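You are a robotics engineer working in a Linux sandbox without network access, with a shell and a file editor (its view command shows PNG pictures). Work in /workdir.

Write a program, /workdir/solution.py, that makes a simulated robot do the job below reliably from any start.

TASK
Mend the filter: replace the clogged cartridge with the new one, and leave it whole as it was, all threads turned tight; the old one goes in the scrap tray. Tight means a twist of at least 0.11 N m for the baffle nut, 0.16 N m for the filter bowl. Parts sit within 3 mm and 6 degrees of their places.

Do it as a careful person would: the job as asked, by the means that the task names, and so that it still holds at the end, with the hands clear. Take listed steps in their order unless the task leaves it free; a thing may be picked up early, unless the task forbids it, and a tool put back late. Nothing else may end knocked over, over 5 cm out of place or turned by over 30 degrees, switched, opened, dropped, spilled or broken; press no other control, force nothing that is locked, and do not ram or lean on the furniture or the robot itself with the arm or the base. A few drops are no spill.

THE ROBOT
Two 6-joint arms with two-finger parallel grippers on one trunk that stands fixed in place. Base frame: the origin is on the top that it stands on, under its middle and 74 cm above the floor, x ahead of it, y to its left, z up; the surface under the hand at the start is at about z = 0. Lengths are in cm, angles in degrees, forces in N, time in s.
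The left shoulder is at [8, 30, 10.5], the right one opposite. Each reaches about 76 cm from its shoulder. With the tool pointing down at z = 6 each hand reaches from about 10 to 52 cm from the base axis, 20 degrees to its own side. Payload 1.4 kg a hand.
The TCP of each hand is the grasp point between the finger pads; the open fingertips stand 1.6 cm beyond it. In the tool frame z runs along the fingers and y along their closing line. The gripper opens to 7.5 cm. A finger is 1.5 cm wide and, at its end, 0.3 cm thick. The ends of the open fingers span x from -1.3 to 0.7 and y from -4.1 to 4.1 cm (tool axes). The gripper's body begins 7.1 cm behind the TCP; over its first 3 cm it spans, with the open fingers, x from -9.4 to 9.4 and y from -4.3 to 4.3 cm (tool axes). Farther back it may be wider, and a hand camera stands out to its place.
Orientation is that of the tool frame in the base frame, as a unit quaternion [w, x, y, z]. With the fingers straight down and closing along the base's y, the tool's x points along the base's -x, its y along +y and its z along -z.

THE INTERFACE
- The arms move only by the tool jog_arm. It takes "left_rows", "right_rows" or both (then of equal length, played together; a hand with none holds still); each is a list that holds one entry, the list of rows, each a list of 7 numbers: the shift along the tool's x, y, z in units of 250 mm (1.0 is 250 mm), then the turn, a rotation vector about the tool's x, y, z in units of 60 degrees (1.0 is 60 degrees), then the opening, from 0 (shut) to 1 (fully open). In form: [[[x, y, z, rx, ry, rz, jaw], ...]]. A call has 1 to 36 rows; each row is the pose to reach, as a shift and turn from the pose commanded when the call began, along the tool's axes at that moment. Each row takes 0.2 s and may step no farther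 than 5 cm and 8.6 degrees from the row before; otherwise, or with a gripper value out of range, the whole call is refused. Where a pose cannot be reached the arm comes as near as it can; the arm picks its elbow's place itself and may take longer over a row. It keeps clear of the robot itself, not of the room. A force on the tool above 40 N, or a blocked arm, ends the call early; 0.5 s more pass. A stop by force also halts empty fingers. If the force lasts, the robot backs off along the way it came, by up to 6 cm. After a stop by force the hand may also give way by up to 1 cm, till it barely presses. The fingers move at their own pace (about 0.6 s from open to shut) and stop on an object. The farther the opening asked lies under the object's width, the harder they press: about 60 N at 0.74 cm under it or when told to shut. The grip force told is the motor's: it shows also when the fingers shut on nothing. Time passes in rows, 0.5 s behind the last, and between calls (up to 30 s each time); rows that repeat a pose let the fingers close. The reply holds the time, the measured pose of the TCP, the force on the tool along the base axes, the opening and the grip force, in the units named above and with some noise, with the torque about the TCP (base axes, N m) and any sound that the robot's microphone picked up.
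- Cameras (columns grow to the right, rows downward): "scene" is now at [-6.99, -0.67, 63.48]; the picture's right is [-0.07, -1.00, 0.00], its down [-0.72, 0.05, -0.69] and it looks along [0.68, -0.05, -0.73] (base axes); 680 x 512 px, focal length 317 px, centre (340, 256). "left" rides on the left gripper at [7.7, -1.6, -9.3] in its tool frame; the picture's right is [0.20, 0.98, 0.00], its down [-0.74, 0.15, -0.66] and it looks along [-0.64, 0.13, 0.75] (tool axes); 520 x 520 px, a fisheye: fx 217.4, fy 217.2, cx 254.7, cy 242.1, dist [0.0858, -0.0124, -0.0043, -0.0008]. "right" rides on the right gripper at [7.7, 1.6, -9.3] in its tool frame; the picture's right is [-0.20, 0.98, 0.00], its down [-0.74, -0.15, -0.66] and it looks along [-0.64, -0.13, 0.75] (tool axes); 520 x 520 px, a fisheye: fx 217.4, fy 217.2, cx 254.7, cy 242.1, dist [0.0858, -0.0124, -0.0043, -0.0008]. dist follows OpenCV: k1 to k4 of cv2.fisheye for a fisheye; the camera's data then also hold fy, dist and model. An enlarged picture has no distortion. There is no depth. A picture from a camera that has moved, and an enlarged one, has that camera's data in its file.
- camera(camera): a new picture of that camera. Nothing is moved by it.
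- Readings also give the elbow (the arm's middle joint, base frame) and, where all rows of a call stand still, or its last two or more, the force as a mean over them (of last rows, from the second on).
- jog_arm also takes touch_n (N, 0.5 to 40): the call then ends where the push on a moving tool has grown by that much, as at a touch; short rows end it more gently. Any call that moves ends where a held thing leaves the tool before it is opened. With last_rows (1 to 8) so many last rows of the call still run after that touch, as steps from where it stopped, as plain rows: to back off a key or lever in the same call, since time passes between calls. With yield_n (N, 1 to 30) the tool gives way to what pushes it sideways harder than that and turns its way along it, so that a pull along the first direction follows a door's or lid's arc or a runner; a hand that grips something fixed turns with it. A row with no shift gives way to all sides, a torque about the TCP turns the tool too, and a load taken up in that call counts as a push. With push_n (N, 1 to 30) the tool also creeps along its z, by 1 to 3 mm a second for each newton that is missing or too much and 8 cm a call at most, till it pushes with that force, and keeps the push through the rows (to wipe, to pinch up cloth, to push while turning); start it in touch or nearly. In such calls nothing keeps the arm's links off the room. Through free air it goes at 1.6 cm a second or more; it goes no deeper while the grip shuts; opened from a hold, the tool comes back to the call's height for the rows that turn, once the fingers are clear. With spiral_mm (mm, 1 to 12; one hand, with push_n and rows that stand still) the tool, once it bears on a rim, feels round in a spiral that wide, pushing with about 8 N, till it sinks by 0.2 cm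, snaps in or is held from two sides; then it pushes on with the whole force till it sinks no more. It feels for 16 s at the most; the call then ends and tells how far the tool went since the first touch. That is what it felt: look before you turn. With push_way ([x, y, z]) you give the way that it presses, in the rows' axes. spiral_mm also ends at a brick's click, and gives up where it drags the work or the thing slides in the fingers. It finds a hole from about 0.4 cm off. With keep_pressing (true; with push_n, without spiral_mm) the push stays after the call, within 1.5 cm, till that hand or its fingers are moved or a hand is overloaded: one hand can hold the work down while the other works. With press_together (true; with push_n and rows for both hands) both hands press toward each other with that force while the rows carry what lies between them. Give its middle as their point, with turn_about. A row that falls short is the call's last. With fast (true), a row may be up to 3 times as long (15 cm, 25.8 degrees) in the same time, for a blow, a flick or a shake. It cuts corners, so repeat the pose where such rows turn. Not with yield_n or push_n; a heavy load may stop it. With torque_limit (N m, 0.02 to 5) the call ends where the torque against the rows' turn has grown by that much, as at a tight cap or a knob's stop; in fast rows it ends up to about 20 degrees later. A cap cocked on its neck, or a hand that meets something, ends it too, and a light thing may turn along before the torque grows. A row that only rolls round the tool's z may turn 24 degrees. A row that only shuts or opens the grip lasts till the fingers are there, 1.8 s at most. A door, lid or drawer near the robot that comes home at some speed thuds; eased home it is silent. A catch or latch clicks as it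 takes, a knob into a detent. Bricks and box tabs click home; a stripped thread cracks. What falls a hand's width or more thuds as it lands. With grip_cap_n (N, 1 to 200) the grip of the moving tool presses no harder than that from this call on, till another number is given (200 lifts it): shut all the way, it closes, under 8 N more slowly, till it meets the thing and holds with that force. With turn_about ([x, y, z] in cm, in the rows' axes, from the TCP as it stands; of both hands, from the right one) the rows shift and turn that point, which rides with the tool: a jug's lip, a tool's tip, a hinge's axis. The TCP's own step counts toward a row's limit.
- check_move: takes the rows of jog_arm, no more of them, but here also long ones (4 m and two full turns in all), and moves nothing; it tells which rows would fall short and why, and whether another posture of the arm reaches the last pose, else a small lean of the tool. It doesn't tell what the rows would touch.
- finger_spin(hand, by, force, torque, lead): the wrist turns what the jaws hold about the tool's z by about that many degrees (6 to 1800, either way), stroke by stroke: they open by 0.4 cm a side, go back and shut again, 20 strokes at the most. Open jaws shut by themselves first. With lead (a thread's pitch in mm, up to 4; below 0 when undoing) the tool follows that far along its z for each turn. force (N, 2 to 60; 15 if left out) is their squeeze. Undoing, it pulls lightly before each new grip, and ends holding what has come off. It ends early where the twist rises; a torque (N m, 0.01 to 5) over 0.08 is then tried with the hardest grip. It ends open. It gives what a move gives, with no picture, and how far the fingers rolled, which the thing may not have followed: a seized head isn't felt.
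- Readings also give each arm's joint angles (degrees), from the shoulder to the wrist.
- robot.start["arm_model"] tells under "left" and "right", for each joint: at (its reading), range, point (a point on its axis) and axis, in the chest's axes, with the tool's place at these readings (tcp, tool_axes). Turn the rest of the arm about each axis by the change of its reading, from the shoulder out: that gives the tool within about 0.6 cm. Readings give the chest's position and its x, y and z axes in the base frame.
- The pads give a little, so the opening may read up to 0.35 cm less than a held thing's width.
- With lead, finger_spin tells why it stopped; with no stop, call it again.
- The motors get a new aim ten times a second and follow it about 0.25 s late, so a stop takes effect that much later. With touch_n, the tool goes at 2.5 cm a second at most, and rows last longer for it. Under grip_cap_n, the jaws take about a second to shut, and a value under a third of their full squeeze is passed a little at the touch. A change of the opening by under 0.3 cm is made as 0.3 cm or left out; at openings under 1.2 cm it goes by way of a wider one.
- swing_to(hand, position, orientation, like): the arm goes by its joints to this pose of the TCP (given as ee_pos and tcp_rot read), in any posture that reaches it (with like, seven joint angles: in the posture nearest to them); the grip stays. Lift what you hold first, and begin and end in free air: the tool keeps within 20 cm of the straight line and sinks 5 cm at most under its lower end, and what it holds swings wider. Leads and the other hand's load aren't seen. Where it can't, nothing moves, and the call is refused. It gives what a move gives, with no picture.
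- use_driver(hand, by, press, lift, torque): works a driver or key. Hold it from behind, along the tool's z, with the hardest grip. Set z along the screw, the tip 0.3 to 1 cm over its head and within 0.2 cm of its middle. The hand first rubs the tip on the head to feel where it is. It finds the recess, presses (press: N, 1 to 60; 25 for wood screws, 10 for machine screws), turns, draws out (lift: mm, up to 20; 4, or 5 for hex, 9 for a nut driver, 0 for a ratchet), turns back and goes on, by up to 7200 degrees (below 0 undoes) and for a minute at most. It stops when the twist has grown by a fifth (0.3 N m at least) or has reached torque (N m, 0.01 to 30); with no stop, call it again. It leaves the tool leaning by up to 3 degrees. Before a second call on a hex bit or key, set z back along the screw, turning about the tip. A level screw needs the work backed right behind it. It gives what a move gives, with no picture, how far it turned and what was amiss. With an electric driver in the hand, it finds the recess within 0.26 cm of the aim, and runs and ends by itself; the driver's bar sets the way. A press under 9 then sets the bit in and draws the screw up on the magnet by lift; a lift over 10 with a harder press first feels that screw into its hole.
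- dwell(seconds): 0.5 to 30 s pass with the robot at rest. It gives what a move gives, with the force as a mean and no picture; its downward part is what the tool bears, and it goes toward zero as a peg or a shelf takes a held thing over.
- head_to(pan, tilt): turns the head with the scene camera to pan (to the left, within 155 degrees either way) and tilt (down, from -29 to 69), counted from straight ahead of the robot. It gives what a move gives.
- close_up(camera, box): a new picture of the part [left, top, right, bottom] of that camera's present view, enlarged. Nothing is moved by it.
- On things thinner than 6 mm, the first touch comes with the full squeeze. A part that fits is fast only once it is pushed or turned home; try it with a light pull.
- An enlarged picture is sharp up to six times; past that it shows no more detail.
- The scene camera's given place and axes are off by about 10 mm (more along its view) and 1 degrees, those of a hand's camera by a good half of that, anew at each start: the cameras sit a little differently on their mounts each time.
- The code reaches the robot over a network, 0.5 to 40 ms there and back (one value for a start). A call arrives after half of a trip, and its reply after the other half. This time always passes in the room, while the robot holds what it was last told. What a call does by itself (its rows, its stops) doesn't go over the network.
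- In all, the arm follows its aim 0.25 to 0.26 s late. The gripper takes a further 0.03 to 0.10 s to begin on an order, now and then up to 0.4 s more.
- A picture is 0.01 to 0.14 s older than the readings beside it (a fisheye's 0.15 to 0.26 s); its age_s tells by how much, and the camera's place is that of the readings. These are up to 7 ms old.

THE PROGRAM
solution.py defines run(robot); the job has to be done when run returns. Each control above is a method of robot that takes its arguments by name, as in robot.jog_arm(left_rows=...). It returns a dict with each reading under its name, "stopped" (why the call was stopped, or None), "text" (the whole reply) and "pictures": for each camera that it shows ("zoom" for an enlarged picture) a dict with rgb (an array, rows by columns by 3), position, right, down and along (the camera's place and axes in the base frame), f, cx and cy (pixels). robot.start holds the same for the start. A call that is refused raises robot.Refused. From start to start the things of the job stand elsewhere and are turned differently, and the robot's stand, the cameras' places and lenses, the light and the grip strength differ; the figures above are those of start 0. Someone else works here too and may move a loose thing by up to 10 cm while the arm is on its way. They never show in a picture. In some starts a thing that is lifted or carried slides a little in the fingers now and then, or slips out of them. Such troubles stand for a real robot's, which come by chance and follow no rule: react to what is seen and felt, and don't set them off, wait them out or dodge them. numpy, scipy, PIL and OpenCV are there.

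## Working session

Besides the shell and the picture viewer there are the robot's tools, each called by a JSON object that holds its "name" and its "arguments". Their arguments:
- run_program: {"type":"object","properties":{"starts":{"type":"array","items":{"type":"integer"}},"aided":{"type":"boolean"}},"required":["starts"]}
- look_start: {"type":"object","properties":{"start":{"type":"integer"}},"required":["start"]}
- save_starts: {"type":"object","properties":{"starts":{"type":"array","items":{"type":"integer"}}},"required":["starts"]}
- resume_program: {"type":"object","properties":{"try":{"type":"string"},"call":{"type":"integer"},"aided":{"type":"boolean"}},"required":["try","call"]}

Start 0 reads:
t: 0.0
left_ee_pos: [39.84, 29.76, 13.13]
left_tcp_rot: [0.001, -0.001, 1.0, -0.002]
left_ft_force: [0.2, -0.1, 0.2]
left_torque: [0.0, 0.0, -0.01]
left_gripper_width: 7.5
left_finger_force: 0.0
left_joint angles: [0.3, 24.9, 0.0, 72.6, 82.4, 89.8, 0.4]
left_elbow: [19.1, 29.89, 34.41]
right_ee_pos: [39.86, -29.76, 13.09]
right_tcp_rot: [0.002, 0.0, 1.0, 0.003]
right_ft_force: [1.3, 0.3, 0.9]
right_torque: [-0.02, 0.02, -0.01]
right_gripper_width: 7.5
right_finger_force: 0.0
right_joint angles: [0.2, 24.8, 0.0, 72.9, 82.1, 89.7, 0.2]
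right_elbow: [19.1, -29.9, 34.51]
chest position: [0.01, 0.02, 10.51]
chest axes: [[1.0, 0.0, 0.0], [0.0, 1.0, 0.0], [0.0, 0.0, 1.0]]
head pan, tilt: [-4.3, 46.6]
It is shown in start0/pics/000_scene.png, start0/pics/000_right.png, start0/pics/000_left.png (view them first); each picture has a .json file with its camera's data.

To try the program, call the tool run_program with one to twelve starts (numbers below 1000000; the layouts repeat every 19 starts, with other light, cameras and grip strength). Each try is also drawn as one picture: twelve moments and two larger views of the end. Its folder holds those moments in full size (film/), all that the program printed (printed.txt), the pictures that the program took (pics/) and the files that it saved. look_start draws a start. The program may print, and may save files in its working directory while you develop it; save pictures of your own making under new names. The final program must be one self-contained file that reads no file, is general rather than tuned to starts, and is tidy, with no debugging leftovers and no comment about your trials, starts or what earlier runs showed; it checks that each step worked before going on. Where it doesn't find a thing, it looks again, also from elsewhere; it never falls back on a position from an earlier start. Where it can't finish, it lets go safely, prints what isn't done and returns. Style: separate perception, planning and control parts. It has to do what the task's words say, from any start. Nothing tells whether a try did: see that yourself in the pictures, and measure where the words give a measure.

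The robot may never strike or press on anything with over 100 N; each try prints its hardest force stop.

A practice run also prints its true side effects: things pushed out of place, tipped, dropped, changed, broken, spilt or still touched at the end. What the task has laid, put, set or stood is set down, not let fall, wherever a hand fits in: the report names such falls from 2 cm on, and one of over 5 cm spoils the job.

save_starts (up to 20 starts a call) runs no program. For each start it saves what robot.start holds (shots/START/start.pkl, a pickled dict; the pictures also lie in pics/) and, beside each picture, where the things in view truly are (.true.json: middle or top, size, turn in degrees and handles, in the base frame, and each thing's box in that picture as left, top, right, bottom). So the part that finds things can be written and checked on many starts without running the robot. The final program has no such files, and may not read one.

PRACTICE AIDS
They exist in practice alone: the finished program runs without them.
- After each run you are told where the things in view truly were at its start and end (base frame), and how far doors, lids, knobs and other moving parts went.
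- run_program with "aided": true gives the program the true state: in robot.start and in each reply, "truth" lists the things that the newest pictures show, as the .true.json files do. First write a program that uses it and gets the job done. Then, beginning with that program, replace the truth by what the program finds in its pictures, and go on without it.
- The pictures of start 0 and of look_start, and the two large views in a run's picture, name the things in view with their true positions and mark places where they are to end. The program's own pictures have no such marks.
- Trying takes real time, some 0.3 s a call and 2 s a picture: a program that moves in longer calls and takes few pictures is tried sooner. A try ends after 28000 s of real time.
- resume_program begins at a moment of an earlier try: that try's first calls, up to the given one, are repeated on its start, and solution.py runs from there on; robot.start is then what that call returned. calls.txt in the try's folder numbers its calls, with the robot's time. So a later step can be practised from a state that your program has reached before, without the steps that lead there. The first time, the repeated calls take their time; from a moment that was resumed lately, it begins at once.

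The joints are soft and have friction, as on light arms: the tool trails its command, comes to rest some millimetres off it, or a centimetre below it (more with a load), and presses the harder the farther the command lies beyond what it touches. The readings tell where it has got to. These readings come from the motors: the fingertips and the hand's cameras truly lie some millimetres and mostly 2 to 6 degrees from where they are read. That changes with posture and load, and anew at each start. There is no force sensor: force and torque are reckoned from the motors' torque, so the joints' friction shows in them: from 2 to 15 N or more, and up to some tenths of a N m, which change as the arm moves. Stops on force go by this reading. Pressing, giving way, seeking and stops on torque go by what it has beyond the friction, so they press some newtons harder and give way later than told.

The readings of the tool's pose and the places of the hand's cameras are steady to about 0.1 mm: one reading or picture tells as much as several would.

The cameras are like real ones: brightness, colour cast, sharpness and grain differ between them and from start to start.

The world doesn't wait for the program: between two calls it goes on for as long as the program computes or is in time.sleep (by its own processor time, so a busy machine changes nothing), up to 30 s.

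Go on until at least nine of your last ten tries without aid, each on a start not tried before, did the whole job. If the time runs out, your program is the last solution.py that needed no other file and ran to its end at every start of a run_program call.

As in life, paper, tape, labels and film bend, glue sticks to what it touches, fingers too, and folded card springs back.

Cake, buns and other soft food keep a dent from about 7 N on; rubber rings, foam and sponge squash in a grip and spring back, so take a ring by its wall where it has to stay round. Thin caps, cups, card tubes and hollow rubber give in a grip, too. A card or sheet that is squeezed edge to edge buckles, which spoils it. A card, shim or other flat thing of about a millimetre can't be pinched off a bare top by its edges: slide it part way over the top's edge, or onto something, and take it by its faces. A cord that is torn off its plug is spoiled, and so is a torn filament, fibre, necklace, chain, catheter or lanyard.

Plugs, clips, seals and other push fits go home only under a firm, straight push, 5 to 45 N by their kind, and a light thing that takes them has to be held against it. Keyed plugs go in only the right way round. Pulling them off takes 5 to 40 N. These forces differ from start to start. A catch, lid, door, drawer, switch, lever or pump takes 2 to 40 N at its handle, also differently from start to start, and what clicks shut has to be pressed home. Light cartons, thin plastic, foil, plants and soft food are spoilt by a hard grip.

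```bash
cd /workdir; ls -laR . | head -50; for f in start0/pics/*.json; do echo $f; cat $f; echo; done; nproc; free -g; python3 -c "import cv2, scipy, numpy; print(cv2.__version__, scipy.__version__, numpy.__version__)"
```

```text
.:
total 16
drwxr-xr-x  4 agent agent 4096 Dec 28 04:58 .
drwxr-xr-x 22 root  root  4096 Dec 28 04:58 ..
drwxr-xr-x  2 agent agent 4096 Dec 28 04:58 pics
drwxr-xr-x  3 agent agent 4096 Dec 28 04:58 start0

./pics:
total 8
drwxr-xr-x 2 agent agent 4096 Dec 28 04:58 .
drwxr-xr-x 4 agent agent 4096 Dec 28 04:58 ..

./start0:
total 12
drwxr-xr-x 3 agent agent 4096 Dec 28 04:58 .
drwxr-xr-x 4 agent agent 4096 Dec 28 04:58 ..
drwxr-xr-x 2 agent agent 4096 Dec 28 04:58 pics

./start0/pics:
total 1212
drwxr-xr-x 2 agent agent   4096 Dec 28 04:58 .
drwxr-xr-x 3 agent agent   4096 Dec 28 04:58 ..
-rw-r--r-- 1 agent agent    274 Jan  1  1970 000_left.json
-rw-r--r-- 1 agent agent 380322 Jan  1  1970 000_left.png
-rw-r--r-- 1 agent agent    274 Jan  1  1970 000_right.json
-rw-r--r-- 1 agent agent 383656 Jan  1  1970 000_right.png
-rw-r--r-- 1 agent agent    196 Jan  1  1970 000_scene.json
-rw-r--r-- 1 agent agent 454472 Jan  1  1970 000_scene.png
start0/pics/000_left.json
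{"position": [32.04, 28.07, 22.51], "right": [-0.2026, 0.9792, -0.0027], "down": [0.7377, 0.1545, 0.6573], "along": [0.6441, 0.1312, -0.7536], "f": 217.4, "cx": 254.7, "cy": 242.1, "fy": 217.2, "dist": [0.0858, -0.0124, -0.0043, -0.0008], "model": "fisheye", "age_s": 0.247}
start0/pics/000_right.json
{"position": [32.12, -28.18, 22.47], "right": [0.204, 0.9789, 0.0064], "down": [0.7359, -0.1576, 0.6585], "along": [0.6456, -0.1296, -0.7527], "f": 217.4, "cx": 254.7, "cy": 242.1, "fy": 217.2, "dist": [0.0858, -0.0124, -0.0043, -0.0008], "model": "fisheye", "age_s": 0.223}
start0/pics/000_scene.json
{"position": [-6.99, -0.67, 63.48], "right": [-0.0745, -0.9972, 0.0], "down": [-0.7248, 0.0542, -0.6868], "along": [0.6849, -0.0512, -0.7268], "f": 316.6, "cx": 340.0, "cy": 256.0, "age_s": 0.043}
2
               total        used        free      shared  buff/cache   available
Mem:               3           0           3           0           0           3
Swap:              0           0           0
4.12.0 1.16.1 2.3.5
```

View /workdir/start0/pics/000_scene.png

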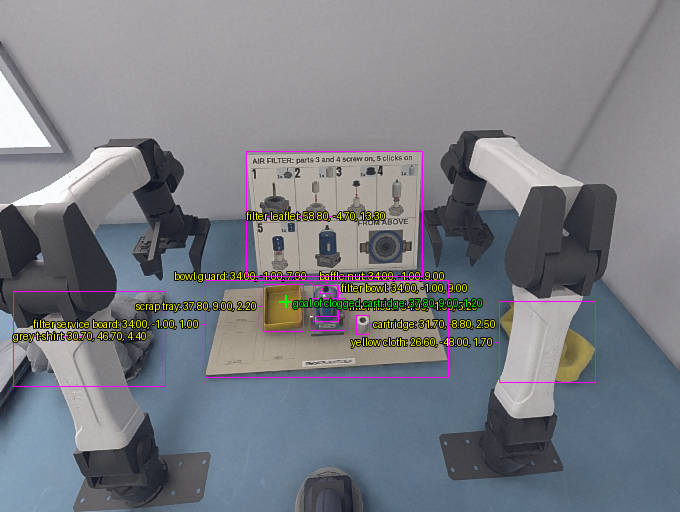

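View /workdir/start0/pics/000_right.png

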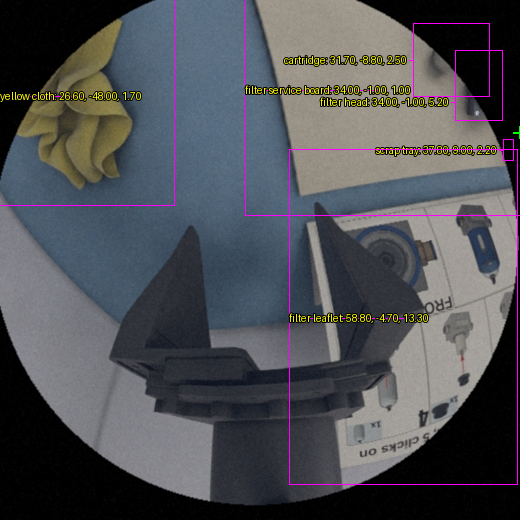

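View /workdir/start0/pics/000_left.png

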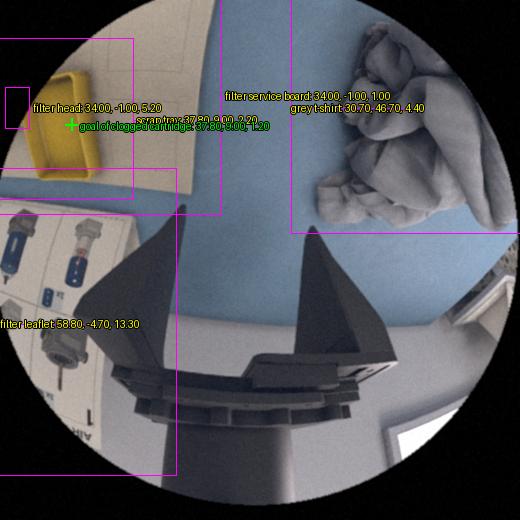

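{"name": "save_starts", "arguments": {"starts": [0,1,2,3,4,5,6,7,8,9,10,11,12,13,14,15,16,17,18]}}

```text
shots/0: start.pkl, pics/000_scene.true.json, pics/000_right.true.json, pics/000_left.true.json
shots/1: start.pkl, pics/000_scene.true.json, pics/000_right.true.json, pics/000_left.true.json
shots/2: start.pkl, pics/000_scene.true.json, pics/000_right.true.json, pics/000_left.true.json
shots/3: start.pkl, pics/000_scene.true.json, pics/000_right.true.json, pics/000_left.true.json
shots/4: start.pkl, pics/000_scene.true.json, pics/000_right.true.json, pics/000_left.true.json
shots/5: start.pkl, pics/000_scene.true.json, pics/000_right.true.json, pics/000_left.true.json
shots/6: start.pkl, pics/000_scene.true.json, pics/000_right.true.json, pics/000_left.true.json
shots/7: start.pkl, pics/000_scene.true.json, pics/000_right.true.json, pics/000_left.true.json
shots/8: start.pkl, pics/000_scene.true.json, pics/000_right.true.json, pics/000_left.true.json
shots/9: start.pkl, pics/000_scene.true.json, pics/000_right.true.json, pics/000_left.true.json
shots/10: start.pkl, pics/000_scene.true.json, pics/000_right.true.json, pics/000_left.true.json
shots/11: start.pkl, pics/000_scene.true.json, pics/000_right.true.json, pics/000_left.true.json
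shots/12: start.pkl, pics/000_scene.true.json, pics/000_right.true.json, pics/000_left.true.json
shots/13: start.pkl, pics/000_scene.true.json, pics/000_right.true.json, pics/000_left.true.json
shots/14: start.pkl, pics/000_scene.true.json, pics/000_right.true.json, pics/000_left.true.json
shots/15: start.pkl, pics/000_scene.true.json, pics/000_right.true.json, pics/000_left.true.json
shots/16: start.pkl, pics/000_scene.true.json, pics/000_right.true.json, pics/000_left.true.json
shots/17: start.pkl, pics/000_scene.true.json, pics/000_right.true.json, pics/000_left.true.json
shots/18: start.pkl, pics/000_scene.true.json, pics/000_right.true.json, pics/000_left.true.json
```

```bash
cd /workdir; ls shots/0 shots/0/pics; cat shots/0/pics/000_scene.true.json; echo; python3 -c "
import pickle
d=pickle.load(open('shots/0/start.pkl','rb'))
for k,v in d.items():
    if k=='pictures':
        for c,p in v.items(): print(c,{a:(b if a!='rgb' else b.shape) for a,b in p.items()})
    else: print(k,repr(v))
"
```

```text
shots/0:
pics
start.pkl

shots/0/pics:
000_left.json
000_left.png
000_left.true.json
000_right.json
000_right.png
000_right.true.json
000_scene.json
000_scene.png
000_scene.true.json
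{"time_s": 0.0, "things": [{"name": "cartridge", "centre": [31.7, -8.8, 2.5], "size": [2.6, 2.6, 3.4], "yaw": -68.0, "tilt": 0, "foot_top_z": [0.8, 4.2], "box": [356, 315, 369, 334]}, {"name": "baffle nut", "centre": [34.0, -1.0, 9.0], "size": [3.2, 3.2, 1.5], "yaw": -90.0, "tilt": 0, "foot_top_z": [8.3, 9.8], "box": [319, 293, 333, 304]}, {"name": "filter bowl", "centre": [34.0, -1.0, 9.0], "size": [4.4, 4.4, 9.4], "yaw": -90.0, "tilt": 0, "foot_top_z": [4.3, 13.7], "box": [315, 285, 337, 315]}, {"name": "bowl guard", "centre": [34.0, -1.0, 7.9], "size": [5.2, 5.2, 5.8], "yaw": -90.0, "tilt": 0, "foot_top_z": [5.0, 10.8], "box": [313, 286, 338, 321]}, {"name": "scrap tray", "top": [37.8, 9.0, 1.2], "size": [10.4, 7.9], "yaw": 4.0}, {"name": "grey t-shirt", "centre": [30.7, 46.7, 4.4], "corners": [[23.2, 53.0, 6.1], [23.6, 37.7, 0.3], [45.5, 40.2, 0.7], [40.8, 55.2, 0.2]], "top_z": 14.4, "own_corners": [[31.6, 37.3, 0.4], [28.8, 47.7, 0.2], [43.6, 38.6, 1.2], [24.8, 39.8, 0.1]], "lies_open": 0.12, "neck": [34.0, 57.7, 0.4], "box": [13, 291, 165, 386]}, {"name": "scrap tray", "centre": [37.8, 9.0, 2.2], "size": [11.0, 8.5, 2.8], "yaw": 4.0, "tilt": 0, "foot_top_z": [0.8, 3.6], "box": [263, 284, 303, 331]}, {"name": "yellow cloth", "centre": [26.6, -48.0, 1.7], "corners": [[21.8, -57.1, 0.1], [34.6, -53.5, 0.1], [36.7, -45.4, 0.8], [21.7, -37.9, 0.1]], "top_z": 5.5, "own_corners": [[36.7, -45.4, 0.8], [34.6, -53.5, 0.1], [21.4, -51.5, 0.1], [21.7, -37.9, 0.1]], "lies_open": 0.29, "box": [499, 301, 595, 382]}, {"name": "filter head", "centre": [34.0, -1.0, 5.2], "size": [8.0, 5.2, 8.7], "yaw": -90.0, "tilt": 0, "foot_top_z": [0.8, 9.5], "box": [309, 298, 345, 330]}, {"name": "filter leaflet", "centre": [58.8, -4.7, 13.3], "size": [42.0, 19.3, 26.5], "yaw": -90.0, "tilt": 0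, "foot_top_z": [0.0, 26.5], "box": [246, 151, 422, 276]}, {"name": "filter service board", "centre": [34.0, -1.0, 1.0], "size": [50.0, 22.0, 1.9], "yaw": -90.0, "tilt": 0, "foot_top_z": [0.0, 1.9], "box": [205, 280, 448, 377]}]}
stopped None
text 't: 0.0\nleft_ee_pos: [39.84, 29.76, 13.13]\nleft_tcp_rot: [0.001, -0.001, 1.0, -0.002]\nleft_ft_force: [0.2, -0.1, 0.2]\nleft_torque: [0.0, 0.0, -0.01]\nleft_gripper_width: 7.5\nleft_finger_force: 0.0\nleft_joint angles: [0.3, 24.9, 0.0, 72.6, 82.4, 89.8, 0.4]\nleft_elbow: [19.1, 29.89, 34.41]\nright_ee_pos: [39.86, -29.76, 13.09]\nright_tcp_rot: [0.002, 0.0, 1.0, 0.003]\nright_ft_force: [1.3, 0.3, 0.9]\nright_torque: [-0.02, 0.02, -0.01]\nright_gripper_width: 7.5\nright_finger_force: 0.0\nright_joint angles: [0.2, 24.8, 0.0, 72.9, 82.1, 89.7, 0.2]\nright_elbow: [19.1, -29.9, 34.51]\nchest position: [0.01, 0.02, 10.51]\nchest axes: [[1.0, 0.0, 0.0], [0.0, 1.0, 0.0], [0.0, 0.0, 1.0]]\nhead pan, tilt: [-4.3, 46.6]'
t 0.0
left_ee_pos [39.84, 29.76, 13.13]
left_tcp_rot [0.001, -0.001, 1.0, -0.002]
left_ft_force [0.2, -0.1, 0.2]
left_torque [0.0, 0.0, -0.01]
left_gripper_width 7.5
left_finger_force 0.0
left_joint angles [0.3, 24.9, 0.0, 72.6, 82.4, 89.8, 0.4]
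left_elbow [19.1, 29.89, 34.41]
right_ee_pos [39.86, -29.76, 13.09]
right_tcp_rot [0.002, 0.0, 1.0, 0.003]
right_ft_force [1.3, 0.3, 0.9]
right_torque [-0.02, 0.02, -0.01]
right_gripper_width 7.5
right_finger_force 0.0
right_joint angles [0.2, 24.8, 0.0, 72.9, 82.1, 89.7, 0.2]
right_elbow [19.1, -29.9, 34.51]
chest position [0.01, 0.02, 10.51]
chest axes [[1.0, 0.0, 0.0], [0.0, 1.0, 0.0], [0.0, 0.0, 1.0]]
head pan, tilt [-4.3, 46.6]
scene {'position': array([-6.99, -0.67, 63.48]), 'right': array([-0.0745, -0.9972,  0.    ]), 'down': array([-0.7248,  0.0542, -0.6868]), 'along': array([ 0.6849, -0.0512, -0.7268]), 'f': 316.6, 'cx': 340.0, 'cy': 256.0, 'age_s': 0.043, 'rgb': (512, 680, 3)}
right {'position': array([ 32.12, -28.18,  22.47]), 'right': array([0.204 , 0.9789, 0.0064]), 'down': array([ 0.7359, -0.1576,  0.6585]), 'along': array([ 0.6456, -0.1296, -0.7527]), 'f': 217.4, 'cx': 254.7, 'cy': 242.1, 'fy': 217.2, 'dist': array([ 0.0858, -0.0124, -0.0043, -0.0008]), 'model': 'fisheye', 'age_s': 0.223, 'rgb': (520, 520, 3)}
left {'position': array([32.04, 28.07, 22.51]), 'right': array([-0.2026,  0.9792, -0.0027]), 'down': array([0.7377, 0.1545, 0.6573]), 'along': array([ 0.6441,  0.1312, -0.7536]), 'f': 217.4, 'cx': 254.7, 'cy': 242.1, 'fy': 217.2, 'dist': array([ 0.0858, -0.0124, -0.0043, -0.0008]), 'model': 'fisheye', 'age_s': 0.247, 'rgb': (520, 520, 3)}
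arm_model {'left': {'at': [0.29, 24.91, 0.01, 72.62, 82.35, 89.8, 0.37], 'range': [[-148.0, 173.0], [-88.0, 118.0], [0.0, 0.0], [2.0, 175.0], [-88.0, 88.0], [2.0, 178.0], [-118.0, 118.0]], 'point': [[6.0, 30.0, -4.09], [8.0, 29.99, 0.0], [8.0, 29.99, 0.0], [19.12, 29.93, 23.95], [44.2, 29.8, 26.68], [48.16, 29.78, 19.29], [44.22, 29.79, 15.75]], 'axis': [[0.0, 0.0, -1.0], [0.0051, 1.0, 0.0], [0.0, 0.0, 0.0], [0.0051, 1.0, 0.0], [0.0051, 1.0, 0.0], [1.0, -0.0051, 0.0019], [-0.0019, 0.0035, 1.0]], 'slides': [False, False, False, False, False, False, False], 'tcp': [39.84, 29.74, 2.64], 'tool_axes': [[-1.0, -0.0013, -0.0019], [-0.0013, 1.0, -0.0035], [0.0019, -0.0035, -1.0]]}, 'right': {'at': [0.24, 24.84, 0.0, 72.85, 82.07, 89.73, 0.23], 'range': [[-148.0, 173.0], [-88.0, 118.0], [0.0, 0.0], [2.0, 175.0], [-88.0, 88.0], [2.0, 178.0], [-118.0, 118.0]], 'point': [[6.0, -30.0, -4.09], [8.0, -29.99, 0.0], [8.0, -29.99, 0.0], [19.09, -29.94, 23.96], [44.17, -29.84, 26.63], [48.15, -29.82, 19.24], [44.22, -29.82, 15.7]], 'axis': [[0.0, 0.0, 1.0], [-0.0042, 1.0, 0.0], [0.0, 0.0, 0.0], [-0.0042, 1.0, 0.0], [-0.0042, 1.0, 0.0], [-1.0, -0.0042, -0.0042], [0.0041, 0.0047, -1.0]], 'slides': [False, False, False, False, False, False, False], 'tcp': [39.87, -29.76, 2.58], 'tool_axes': [[-1.0, -0.0002, -0.0041], [-0.0002, 1.0, 0.0047], [0.0041, 0.0047, -1.0]]}}
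```

```bash
cd /workdir; python3 -c "
import json,pickle
for s in range(19):
    t=json.load(open(f'shots/{s}/pics/000_scene.true.json'))
    d=pickle.load(open(f'shots/{s}/start.pkl','rb'))
    print('---',s,d['head pan, tilt'],d['pictures']['scene']['position'],d['pictures']['scene']['f'],d['left_ee_pos'],d['right_ee_pos'],d['chest position'])
    for th in t['things']:
        if 'centre' in th: print('   ',th['name'],th['centre'],th.get('size'),th.get('yaw'),th.get('foot_top_z'))
"
python3 -c "
from PIL import Image
W=Image.new('RGB',(680*3,512*3))
for i in range(9):
    W.paste(Image.open(f'shots/{i}/pics/000_scene.png'),(680*(i%3),512*(i//3)))
W.save('pics/m1.png')
W=Image.new('RGB',(680*3,512*4))
for i in range(10):
    W.paste(Image.open(f'shots/{i+9}/pics/000_scene.png'),(680*(i%3),512*(i//3)))
W.save('pics/m2.png')
"
```

```text
--- 0 [-4.3, 46.6] [-6.99 -0.67 63.48] 316.6 [39.84, 29.76, 13.13] [39.86, -29.76, 13.09] [0.01, 0.02, 10.51]
    cartridge [31.7, -8.8, 2.5] [2.6, 2.6, 3.4] -68.0 [0.8, 4.2]
    baffle nut [34.0, -1.0, 9.0] [3.2, 3.2, 1.5] -90.0 [8.3, 9.8]
    filter bowl [34.0, -1.0, 9.0] [4.4, 4.4, 9.4] -90.0 [4.3, 13.7]
    bowl guard [34.0, -1.0, 7.9] [5.2, 5.2, 5.8] -90.0 [5.0, 10.8]
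    grey t-shirt [30.7, 46.7, 4.4] None None None
    scrap tray [37.8, 9.0, 2.2] [11.0, 8.5, 2.8] 4.0 [0.8, 3.6]
    yellow cloth [26.6, -48.0, 1.7] None None None
    filter head [34.0, -1.0, 5.2] [8.0, 5.2, 8.7] -90.0 [0.8, 9.5]
    filter leaflet [58.8, -4.7, 13.3] [42.0, 19.3, 26.5] -90.0 [0.0, 26.5]
    filter service board [34.0, -1.0, 1.0] [50.0, 22.0, 1.9] -90.0 [0.0, 1.9]
--- 1 [15.9, 44.3] [-6.85  2.61 63.6 ] 281.2 [39.86, 29.83, 13.17] [39.91, -29.81, 13.09] [-0.01, -0.01, 10.48]
    cartridge [29.5, 12.0, 2.5] [2.6, 2.6, 3.4] -21.0 [0.8, 4.2]
    baffle nut [29.0, 4.0, 9.0] [3.2, 3.2, 1.5] -90.0 [8.3, 9.8]
    filter bowl [29.0, 4.0, 9.0] [4.4, 4.4, 9.4] -90.0 [4.3, 13.7]
    bowl guard [29.0, 4.0, 7.9] [5.2, 5.2, 5.8] -90.0 [5.0, 10.8]
    scrap tray [33.5, -13.5, 2.2] [11.0, 8.5, 2.8] -90.0 [0.8, 3.6]
    yellow cloth [21.6, -43.0, 1.7] None None None
    filter leaflet [53.1, 6.9, 13.3] [42.0, 19.3, 26.5] -87.0 [0.0, 26.5]
    grey t-shirt [25.7, 51.7, 4.4] None None None
    filter head [29.0, 4.0, 5.2] [8.0, 5.2, 8.7] -90.0 [0.8, 9.5]
    filter service board [29.0, 4.0, 1.0] [50.0, 22.0, 1.9] -90.0 [0.0, 1.9]
--- 2 [14.0, 52.3] [-7.84  2.04 62.61] 275.5 [39.82, 29.81, 13.22] [39.86, -29.83, 13.07] [0.02, -0.0, 10.5]
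    cartridge [40.6, 22.6, 2.5] [2.6, 2.6, 3.4] -75.0 [0.8, 4.2]
    baffle nut [34.0, 14.0, 9.0] [3.2, 3.2, 1.5] -90.0 [8.3, 9.8]
    filter bowl [34.0, 14.0, 9.0] [4.4, 4.4, 9.4] -90.0 [4.3, 13.7]
    bowl guard [34.0, 14.0, 7.9] [5.2, 5.2, 5.8] -90.0 [5.0, 10.8]
    clogged cartridge [34.0, 14.0, 6.6] [2.6, 2.6, 3.4] -90.0 [4.9, 8.3]
    yellow cloth [26.6, -33.0, 1.7] None None None
    filter head [34.0, 14.0, 5.2] [8.0, 5.2, 8.7] -90.0 [0.8, 9.5]
    filter service board [34.0, 14.0, 1.0] [50.0, 22.0, 1.9] -90.0 [0.0, 1.9]
    scrap tray [38.5, -3.5, 2.2] [11.0, 8.5, 2.8] -90.0 [0.8, 3.6]
    filter leaflet [60.6, 9.4, 13.3] [42.0, 19.3, 26.5] -91.0 [0.0, 26.5]
    grey t-shirt [30.7, 61.7, 4.4] None None None
--- 3 [-4.6, 52.8] [-7.41 -0.69 62.17] 348.6 [39.9, 29.81, 12.08] [39.68, -29.78, 13.1] [0.0, 0.0, 10.5]
    cartridge [36.1, 12.8, 2.5] [2.6, 2.6, 3.4] -68.0 [0.8, 4.2]
    baffle nut [34.0, 4.0, 9.0] [3.2, 3.2, 1.5] -90.0 [8.3, 9.8]
    filter bowl [34.0, 4.0, 9.0] [4.4, 4.4, 9.4] -90.0 [4.3, 13.7]
    bowl guard [34.0, 4.0, 7.9] [5.2, 5.2, 5.8] -90.0 [5.0, 10.8]
    scrap tray [38.5, -13.5, 2.2] [11.0, 8.5, 2.8] -90.0 [0.8, 3.6]
    yellow cloth [26.6, -43.0, 1.7] None None None
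    grey t-shirt [30.7, 51.7, 4.4] None None None
    filter head [34.0, 4.0, 5.2] [8.0, 5.2, 8.7] -90.0 [0.8, 9.5]
    filter service board [34.0, 4.0, 1.0] [50.0, 22.0, 1.9] -90.0 [0.0, 1.9]
    filter leaflet [60.2, -1.9, 13.3] [42.0, 19.3, 26.5] -95.0 [0.0, 26.5]
--- 4 [-8.7, 47.7] [-7.18 -1.35 63.31] 302.6 [40.02, 29.8, 11.05] [39.77, -29.77, 13.18] [-0.0, -0.01, 10.48]
    cartridge [29.8, 14.2, 2.5] [2.6, 2.6, 3.4] -107.0 [0.8, 4.2]
    baffle nut [34.0, -1.0, 9.0] [3.2, 3.2, 1.5] -90.0 [8.3, 9.8]
    filter bowl [34.0, -1.0, 9.0] [4.4, 4.4, 9.4] -90.0 [4.3, 13.7]
    bowl guard [34.0, -1.0, 7.9] [5.2, 5.2, 5.8] -90.0 [5.0, 10.8]
    scrap tray [38.5, -18.5, 2.2] [11.0, 8.5, 2.8] -90.0 [0.8, 3.6]
    grey t-shirt [30.7, 46.7, 4.4] None None None
    yellow cloth [26.6, -48.0, 1.7] None None None
    filter leaflet [60.0, -6.9, 13.3] [42.0, 19.3, 26.5] -86.0 [0.0, 26.5]
    filter head [34.0, -1.0, 5.2] [8.0, 5.2, 8.7] -90.0 [0.8, 9.5]
    filter service board [34.0, -1.0, 1.0] [50.0, 22.0, 1.9] -90.0 [0.0, 1.9]
--- 5 [23.3, 53.9] [-8.45  3.24 62.38] 267.0 [39.72, 29.77, 13.1] [39.99, -29.82, 13.07] [-0.01, 0.0, 10.49]
    cartridge [30.3, 26.2, 2.5] [2.6, 2.6, 3.4] 45.0 [0.8, 4.2]
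    baffle nut [34.0, 14.0, 9.0] [3.2, 3.2, 1.5] -90.0 [8.3, 9.8]
    filter bowl [34.0, 14.0, 9.0] [4.4, 4.4, 9.4] -90.0 [4.3, 13.7]
    bowl guard [34.0, 14.0, 7.9] [5.2, 5.2, 5.8] -90.0 [5.0, 10.8]
    clogged cartridge [34.0, 14.0, 6.6] [2.6, 2.6, 3.4] -90.0 [4.9, 8.3]
    yellow cloth [26.6, -33.0, 1.7] None None None
    filter head [34.0, 14.0, 5.2] [8.0, 5.2, 8.7] -90.0 [0.8, 9.5]
    filter service board [34.0, 14.0, 1.0] [50.0, 22.0, 1.9] -90.0 [0.0, 1.9]
    filter leaflet [58.2, 7.7, 13.3] [42.0, 19.3, 26.5] -93.0 [0.0, 26.5]
    scrap tray [38.5, -3.5, 2.2] [11.0, 8.5, 2.8] -90.0 [0.8, 3.6]
    grey t-shirt [30.7, 61.7, 4.4] None None None
--- 6 [7.1, 58.0] [-8.37  0.95 61.81] 298.3 [39.86, 29.72, 12.31] [39.83, -29.79, 13.1] [0.01, -0.0, 10.5]
    cartridge [36.8, 20.2, 2.5] [2.6, 2.6, 3.4] -144.0 [0.8, 4.2]
    baffle nut [34.0, 4.0, 9.0] [3.2, 3.2, 1.5] -90.0 [8.3, 9.8]
    filter bowl [34.0, 4.0, 9.0] [4.4, 4.4, 9.4] -90.0 [4.3, 13.7]
    bowl guard [34.0, 4.0, 7.9] [5.2, 5.2, 5.8] -90.0 [5.0, 10.8]
    scrap tray [38.5, -13.5, 2.2] [11.0, 8.5, 2.8] -90.0 [0.8, 3.6]
    yellow cloth [26.6, -43.0, 1.7] None None None
    grey t-shirt [30.7, 51.7, 4.4] None None None
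    filter head [34.0, 4.0, 5.2] [8.0, 5.2, 8.7] -90.0 [0.8, 9.5]
    filter service board [34.0, 4.0, 1.0] [50.0, 22.0, 1.9] -90.0 [0.0, 1.9]
    filter leaflet [56.6, -0.9, 13.3] [42.0, 19.3, 26.5] -89.0 [0.0, 26.5]
--- 7 [-5.9, 50.4] [-7.42 -0.89 62.9 ] 300.6 [39.87, 29.78, 12.55] [39.85, -29.8, 13.08] [-0.02, -0.01, 10.5]
    cartridge [26.5, 16.0, 2.5] [2.6, 2.6, 3.4] 137.0 [0.8, 4.2]
    baffle nut [29.0, 4.0, 9.0] [3.2, 3.2, 1.5] -90.0 [8.3, 9.8]
    filter bowl [29.0, 4.0, 9.0] [4.4, 4.4, 9.4] -90.0 [4.3, 13.7]
    bowl guard [29.0, 4.0, 7.9] [5.2, 5.2, 5.8] -90.0 [5.0, 10.8]
    scrap tray [33.5, -13.5, 2.2] [11.0, 8.5, 2.8] -90.0 [0.8, 3.6]
    yellow cloth [21.6, -43.0, 1.7] None None None
    filter leaflet [51.5, -4.9, 13.3] [42.0, 19.3, 26.5] -90.0 [0.0, 26.5]
    grey t-shirt [25.7, 51.7, 4.4] None None None
    filter head [29.0, 4.0, 5.2] [8.0, 5.2, 8.7] -90.0 [0.8, 9.5]
    filter service board [29.0, 4.0, 1.0] [50.0, 22.0, 1.9] -90.0 [0.0, 1.9]
--- 8 [1.1, 52.5] [-7.63  0.17 62.58] 344.1 [39.76, 29.76, 13.27] [39.7, -29.8, 13.15] [0.01, -0.0, 10.5]
    cartridge [33.9, 17.4, 2.5] [2.6, 2.6, 3.4] -106.0 [0.8, 4.2]
    baffle nut [34.0, 4.0, 9.0] [3.2, 3.2, 1.5] -90.0 [8.3, 9.8]
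    filter bowl [34.0, 4.0, 9.0] [4.4, 4.4, 9.4] -90.0 [4.3, 13.7]
    bowl guard [34.0, 4.0, 7.9] [5.2, 5.2, 5.8] -90.0 [5.0, 10.8]
    clogged cartridge [34.0, 4.0, 6.6] [2.6, 2.6, 3.4] -90.0 [4.9, 8.3]
    scrap tray [38.5, -13.5, 2.2] [11.0, 8.5, 2.8] -90.0 [0.8, 3.6]
    yellow cloth [26.6, -43.0, 1.7] None None None
    grey t-shirt [30.7, 51.7, 4.4] None None None
    filter head [34.0, 4.0, 5.2] [8.0, 5.2, 8.7] -90.0 [0.8, 9.5]
    filter service board [34.0, 4.0, 1.0] [50.0, 22.0, 1.9] -90.0 [0.0, 1.9]
    filter leaflet [60.5, 3.1, 13.3] [42.0, 19.3, 26.5] -95.0 [0.0, 26.5]
--- 9 [-21.1, 65.8] [-9.86 -2.38 60.84] 311.1 [39.85, 29.78, 13.15] [39.83, -29.75, 13.12] [0.0, -0.02, 10.49]
    cartridge [35.8, -2.8, 2.5] [2.6, 2.6, 3.4] -113.0 [0.8, 4.2]
    baffle nut [29.0, 4.0, 9.0] [3.2, 3.2, 1.5] -90.0 [8.3, 9.8]
    filter bowl [29.0, 4.0, 9.0] [4.4, 4.4, 9.4] -90.0 [4.3, 13.7]
    bowl guard [29.0, 4.0, 7.9] [5.2, 5.2, 5.8] -90.0 [5.0, 10.8]
    scrap tray [33.5, -13.5, 2.2] [11.0, 8.5, 2.8] -90.0 [0.8, 3.6]
    yellow cloth [21.6, -43.0, 1.7] None None None
    filter leaflet [52.2, -6.7, 13.3] [42.0, 19.3, 26.5] -91.0 [0.0, 26.5]
    grey t-shirt [25.7, 51.7, 4.4] None None None
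    filter head [29.0, 4.0, 5.2] [8.0, 5.2, 8.7] -90.0 [0.8, 9.5]
    filter service board [29.0, 4.0, 1.0] [50.0, 22.0, 1.9] -90.0 [0.0, 1.9]
--- 10 [15.8, 57.5] [-8.53  2.11 61.88] 268.7 [39.91, 29.79, 12.47] [39.97, -29.77, 13.04] [-0.0, -0.0, 10.49]
    cartridge [31.1, 16.1, 2.5] [2.6, 2.6, 3.4] 132.0 [0.8, 4.2]
    baffle nut [34.0, -1.0, 9.0] [3.2, 3.2, 1.5] -90.0 [8.3, 9.8]
    filter bowl [34.0, -1.0, 9.0] [4.4, 4.4, 9.4] -90.0 [4.3, 13.7]
    bowl guard [34.0, -1.0, 7.9] [5.2, 5.2, 5.8] -90.0 [5.0, 10.8]
    clogged cartridge [34.0, -1.0, 6.6] [2.6, 2.6, 3.4] -90.0 [4.9, 8.3]
    scrap tray [38.5, -18.5, 2.2] [11.0, 8.5, 2.8] -90.0 [0.8, 3.6]
    grey t-shirt [30.7, 46.7, 4.4] None None None
    yellow cloth [26.6, -48.0, 1.7] None None None
    filter leaflet [57.0, 6.3, 13.3] [42.0, 19.3, 26.5] -92.0 [0.0, 26.5]
    filter head [34.0, -1.0, 5.2] [8.0, 5.2, 8.7] -90.0 [0.8, 9.5]
    filter service board [34.0, -1.0, 1.0] [50.0, 22.0, 1.9] -90.0 [0.0, 1.9]
--- 11 [1.2, 56.7] [-8.14  0.16 62.  ] 351.4 [39.97, 29.75, 11.42] [39.9, -29.77, 13.09] [0.01, 0.01, 10.51]
    cartridge [32.4, 10.7, 2.5] [2.6, 2.6, 3.4] -63.0 [0.8, 4.2]
    baffle nut [29.0, -1.0, 9.0] [3.2, 3.2, 1.5] -90.0 [8.3, 9.8]
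    filter bowl [29.0, -1.0, 9.0] [4.4, 4.4, 9.4] -90.0 [4.3, 13.7]
    bowl guard [29.0, -1.0, 7.9] [5.2, 5.2, 5.8] -90.0 [5.0, 10.8]
    scrap tray [33.5, -18.5, 2.2] [11.0, 8.5, 2.8] -90.0 [0.8, 3.6]
    grey t-shirt [25.7, 46.7, 4.4] None None None
    yellow cloth [21.6, -48.0, 1.7] None None None
    filter leaflet [54.5, -0.9, 13.3] [42.0, 19.3, 26.5] -82.0 [0.0, 26.5]
    filter head [29.0, -1.0, 5.2] [8.0, 5.2, 8.7] -90.0 [0.8, 9.5]
    filter service board [29.0, -1.0, 1.0] [50.0, 22.0, 1.9] -90.0 [0.0, 1.9]
--- 12 [16.5, 45.1] [-7.19  2.62 63.73] 310.0 [39.9, 29.77, 13.11] [39.8, -29.78, 13.05] [0.01, 0.01, 10.5]
    cartridge [29.0, 6.7, 2.5] [2.6, 2.6, 3.4] -6.0 [0.8, 4.2]
    baffle nut [34.0, 14.0, 9.0] [3.2, 3.2, 1.5] -90.0 [8.3, 9.8]
    filter bowl [34.0, 14.0, 9.0] [4.4, 4.4, 9.4] -90.0 [4.3, 13.7]
    bowl guard [34.0, 14.0, 7.9] [5.2, 5.2, 5.8] -90.0 [5.0, 10.8]
    clogged cartridge [34.0, 14.0, 6.6] [2.6, 2.6, 3.4] -90.0 [4.9, 8.3]
    yellow cloth [26.6, -33.0, 1.7] None None None
    filter head [34.0, 14.0, 5.2] [8.0, 5.2, 8.7] -90.0 [0.8, 9.5]
    filter service board [34.0, 14.0, 1.0] [50.0, 22.0, 1.9] -90.0 [0.0, 1.9]
    filter leaflet [59.9, 19.2, 13.3] [42.0, 19.3, 26.5] -96.0 [0.0, 26.5]
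    scrap tray [38.5, -3.5, 2.2] [11.0, 8.5, 2.8] -90.0 [0.8, 3.6]
    grey t-shirt [30.7, 61.7, 4.4] None None None
--- 13 [-0.8, 58.5] [-8.37 -0.11 61.75] 349.3 [39.95, 29.77, 11.08] [39.76, -29.79, 13.08] [0.01, 0.01, 10.48]
    cartridge [33.3, 21.4, 2.5] [2.6, 2.6, 3.4] 28.0 [0.8, 4.2]
    baffle nut [34.0, 14.0, 9.0] [3.2, 3.2, 1.5] -90.0 [8.3, 9.8]
    filter bowl [34.0, 14.0, 9.0] [4.4, 4.4, 9.4] -90.0 [4.3, 13.7]
    bowl guard [34.0, 14.0, 7.9] [5.2, 5.2, 5.8] -90.0 [5.0, 10.8]
    clogged cartridge [34.0, 14.0, 6.6] [2.6, 2.6, 3.4] -90.0 [4.9, 8.3]
    yellow cloth [26.6, -33.0, 1.7] None None None
    filter head [34.0, 14.0, 5.2] [8.0, 5.2, 8.7] -90.0 [0.8, 9.5]
    filter service board [34.0, 14.0, 1.0] [50.0, 22.0, 1.9] -90.0 [0.0, 1.9]
    scrap tray [38.5, -3.5, 2.2] [11.0, 8.5, 2.8] -90.0 [0.8, 3.6]
    filter leaflet [61.6, 4.3, 13.3] [42.0, 19.3, 26.5] -91.0 [0.0, 26.5]
    grey t-shirt [30.7, 61.7, 4.4] None None None
--- 14 [-0.4, 52.2] [-7.580e+00 -6.000e-02  6.262e+01] 288.0 [39.91, 29.78, 12.47] [39.86, -29.76, 13.08] [-0.01, 0.0, 10.51]
    cartridge [43.5, 7.4, 2.5] [2.6, 2.6, 3.4] 138.0 [0.8, 4.2]
    baffle nut [34.0, 9.0, 9.0] [3.2, 3.2, 1.5] -90.0 [8.3, 9.8]
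    filter bowl [34.0, 9.0, 9.0] [4.4, 4.4, 9.4] -90.0 [4.3, 13.7]
    bowl guard [34.0, 9.0, 7.9] [5.2, 5.2, 5.8] -90.0 [5.0, 10.8]
    clogged cartridge [34.0, 9.0, 6.6] [2.6, 2.6, 3.4] -90.0 [4.9, 8.3]
    yellow cloth [26.6, -38.0, 1.7] None None None
    filter head [34.0, 9.0, 5.2] [8.0, 5.2, 8.7] -90.0 [0.8, 9.5]
    scrap tray [38.5, -8.5, 2.2] [11.0, 8.5, 2.8] -90.0 [0.8, 3.6]
    filter service board [34.0, 9.0, 1.0] [50.0, 22.0, 1.9] -90.0 [0.0, 1.9]
    filter leaflet [59.4, 10.3, 13.3] [42.0, 19.3, 26.5] -90.0 [0.0, 26.5]
    grey t-shirt [30.7, 56.7, 4.4] None None None
--- 15 [-15.1, 44.4] [-7.07 -2.4  63.83] 303.9 [39.84, 29.78, 13.16] [39.88, -29.73, 13.08] [-0.01, 0.0, 10.49]
    cartridge [36.1, 15.0, 2.5] [2.6, 2.6, 3.4] 38.0 [0.8, 4.2]
    baffle nut [34.0, 4.0, 9.0] [3.2, 3.2, 1.5] -90.0 [8.3, 9.8]
    filter bowl [34.0, 4.0, 9.0] [4.4, 4.4, 9.4] -90.0 [4.3, 13.7]
    bowl guard [34.0, 4.0, 7.9] [5.2, 5.2, 5.8] -90.0 [5.0, 10.8]
    clogged cartridge [34.0, 4.0, 6.6] [2.6, 2.6, 3.4] -90.0 [4.9, 8.3]
    scrap tray [38.5, -13.5, 2.2] [11.0, 8.5, 2.8] -90.0 [0.8, 3.6]
    yellow cloth [26.6, -43.0, 1.7] None None None
    grey t-shirt [30.7, 51.7, 4.4] None None None
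    filter head [34.0, 4.0, 5.2] [8.0, 5.2, 8.7] -90.0 [0.8, 9.5]
    filter service board [34.0, 4.0, 1.0] [50.0, 22.0, 1.9] -90.0 [0.0, 1.9]
    filter leaflet [58.6, 1.4, 13.3] [42.0, 19.3, 26.5] -94.0 [0.0, 26.5]
--- 16 [15.2, 44.9] [-7.11  2.41 63.75] 285.2 [39.83, 29.76, 13.15] [39.99, -29.74, 13.02] [0.01, 0.0, 10.5]
    cartridge [26.8, 18.2, 2.5] [2.6, 2.6, 3.4] -9.0 [0.8, 4.2]
    baffle nut [29.0, 4.0, 9.0] [3.2, 3.2, 1.5] -90.0 [8.3, 9.8]
    filter bowl [29.0, 4.0, 9.0] [4.4, 4.4, 9.4] -90.0 [4.3, 13.7]
    bowl guard [29.0, 4.0, 7.9] [5.2, 5.2, 5.8] -90.0 [5.0, 10.8]
    scrap tray [33.5, -13.5, 2.2] [11.0, 8.5, 2.8] -90.0 [0.8, 3.6]
    yellow cloth [21.6, -43.0, 1.7] None None None
    filter leaflet [55.2, 7.5, 13.3] [42.0, 19.3, 26.5] -86.0 [0.0, 26.5]
    grey t-shirt [25.7, 51.7, 4.4] None None None
    filter head [29.0, 4.0, 5.2] [8.0, 5.2, 8.7] -90.0 [0.8, 9.5]
    filter service board [29.0, 4.0, 1.0] [50.0, 22.0, 1.9] -90.0 [0.0, 1.9]
--- 17 [6.2, 46.1] [-6.96  0.97 63.57] 268.5 [39.68, 29.8, 13.23] [39.81, -29.83, 13.1] [-0.0, -0.02, 10.49]
    cartridge [33.9, 24.3, 2.5] [2.6, 2.6, 3.4] -145.0 [0.8, 4.2]
    baffle nut [29.0, 14.0, 9.0] [3.2, 3.2, 1.5] -90.0 [8.3, 9.8]
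    filter bowl [29.0, 14.0, 9.0] [4.4, 4.4, 9.4] -90.0 [4.3, 13.7]
    bowl guard [29.0, 14.0, 7.9] [5.2, 5.2, 5.8] -90.0 [5.0, 10.8]
    clogged cartridge [29.0, 14.0, 6.6] [2.6, 2.6, 3.4] -90.0 [4.9, 8.3]
    filter leaflet [55.3, 15.8, 13.3] [42.0, 19.3, 26.5] -84.0 [0.0, 26.5]
    filter head [29.0, 14.0, 5.2] [8.0, 5.2, 8.7] -90.0 [0.8, 9.5]
    yellow cloth [21.6, -33.0, 1.7] None None None
    filter service board [29.0, 14.0, 1.0] [50.0, 22.0, 1.9] -90.0 [0.0, 1.9]
    scrap tray [33.5, -3.5, 2.2] [11.0, 8.5, 2.8] -90.0 [0.8, 3.6]
    grey t-shirt [25.7, 61.7, 4.4] None None None
--- 18 [2.1, 53.2] [-7.71  0.3  62.49] 273.4 [39.96, 29.81, 11.59] [39.71, -29.82, 13.1] [0.02, -0.0, 10.51]
    cartridge [30.7, 18.1, 2.5] [2.6, 2.6, 3.4] 152.0 [0.8, 4.2]
    baffle nut [34.0, 4.0, 9.0] [3.2, 3.2, 1.5] -90.0 [8.3, 9.8]
    filter bowl [34.0, 4.0, 9.0] [4.4, 4.4, 9.4] -90.0 [4.3, 13.7]
    bowl guard [34.0, 4.0, 7.9] [5.2, 5.2, 5.8] -90.0 [5.0, 10.8]
    clogged cartridge [34.0, 4.0, 6.6] [2.6, 2.6, 3.4] -90.0 [4.9, 8.3]
    scrap tray [38.5, -13.5, 2.2] [11.0, 8.5, 2.8] -90.0 [0.8, 3.6]
    yellow cloth [26.6, -43.0, 1.7] None None None
    grey t-shirt [30.7, 51.7, 4.4] None None None
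    filter leaflet [58.3, 9.3, 13.3] [42.0, 19.3, 26.5] -90.0 [0.0, 26.5]
    filter head [34.0, 4.0, 5.2] [8.0, 5.2, 8.7] -90.0 [0.8, 9.5]
    filter service board [34.0, 4.0, 1.0] [50.0, 22.0, 1.9] -90.0 [0.0, 1.9]
```

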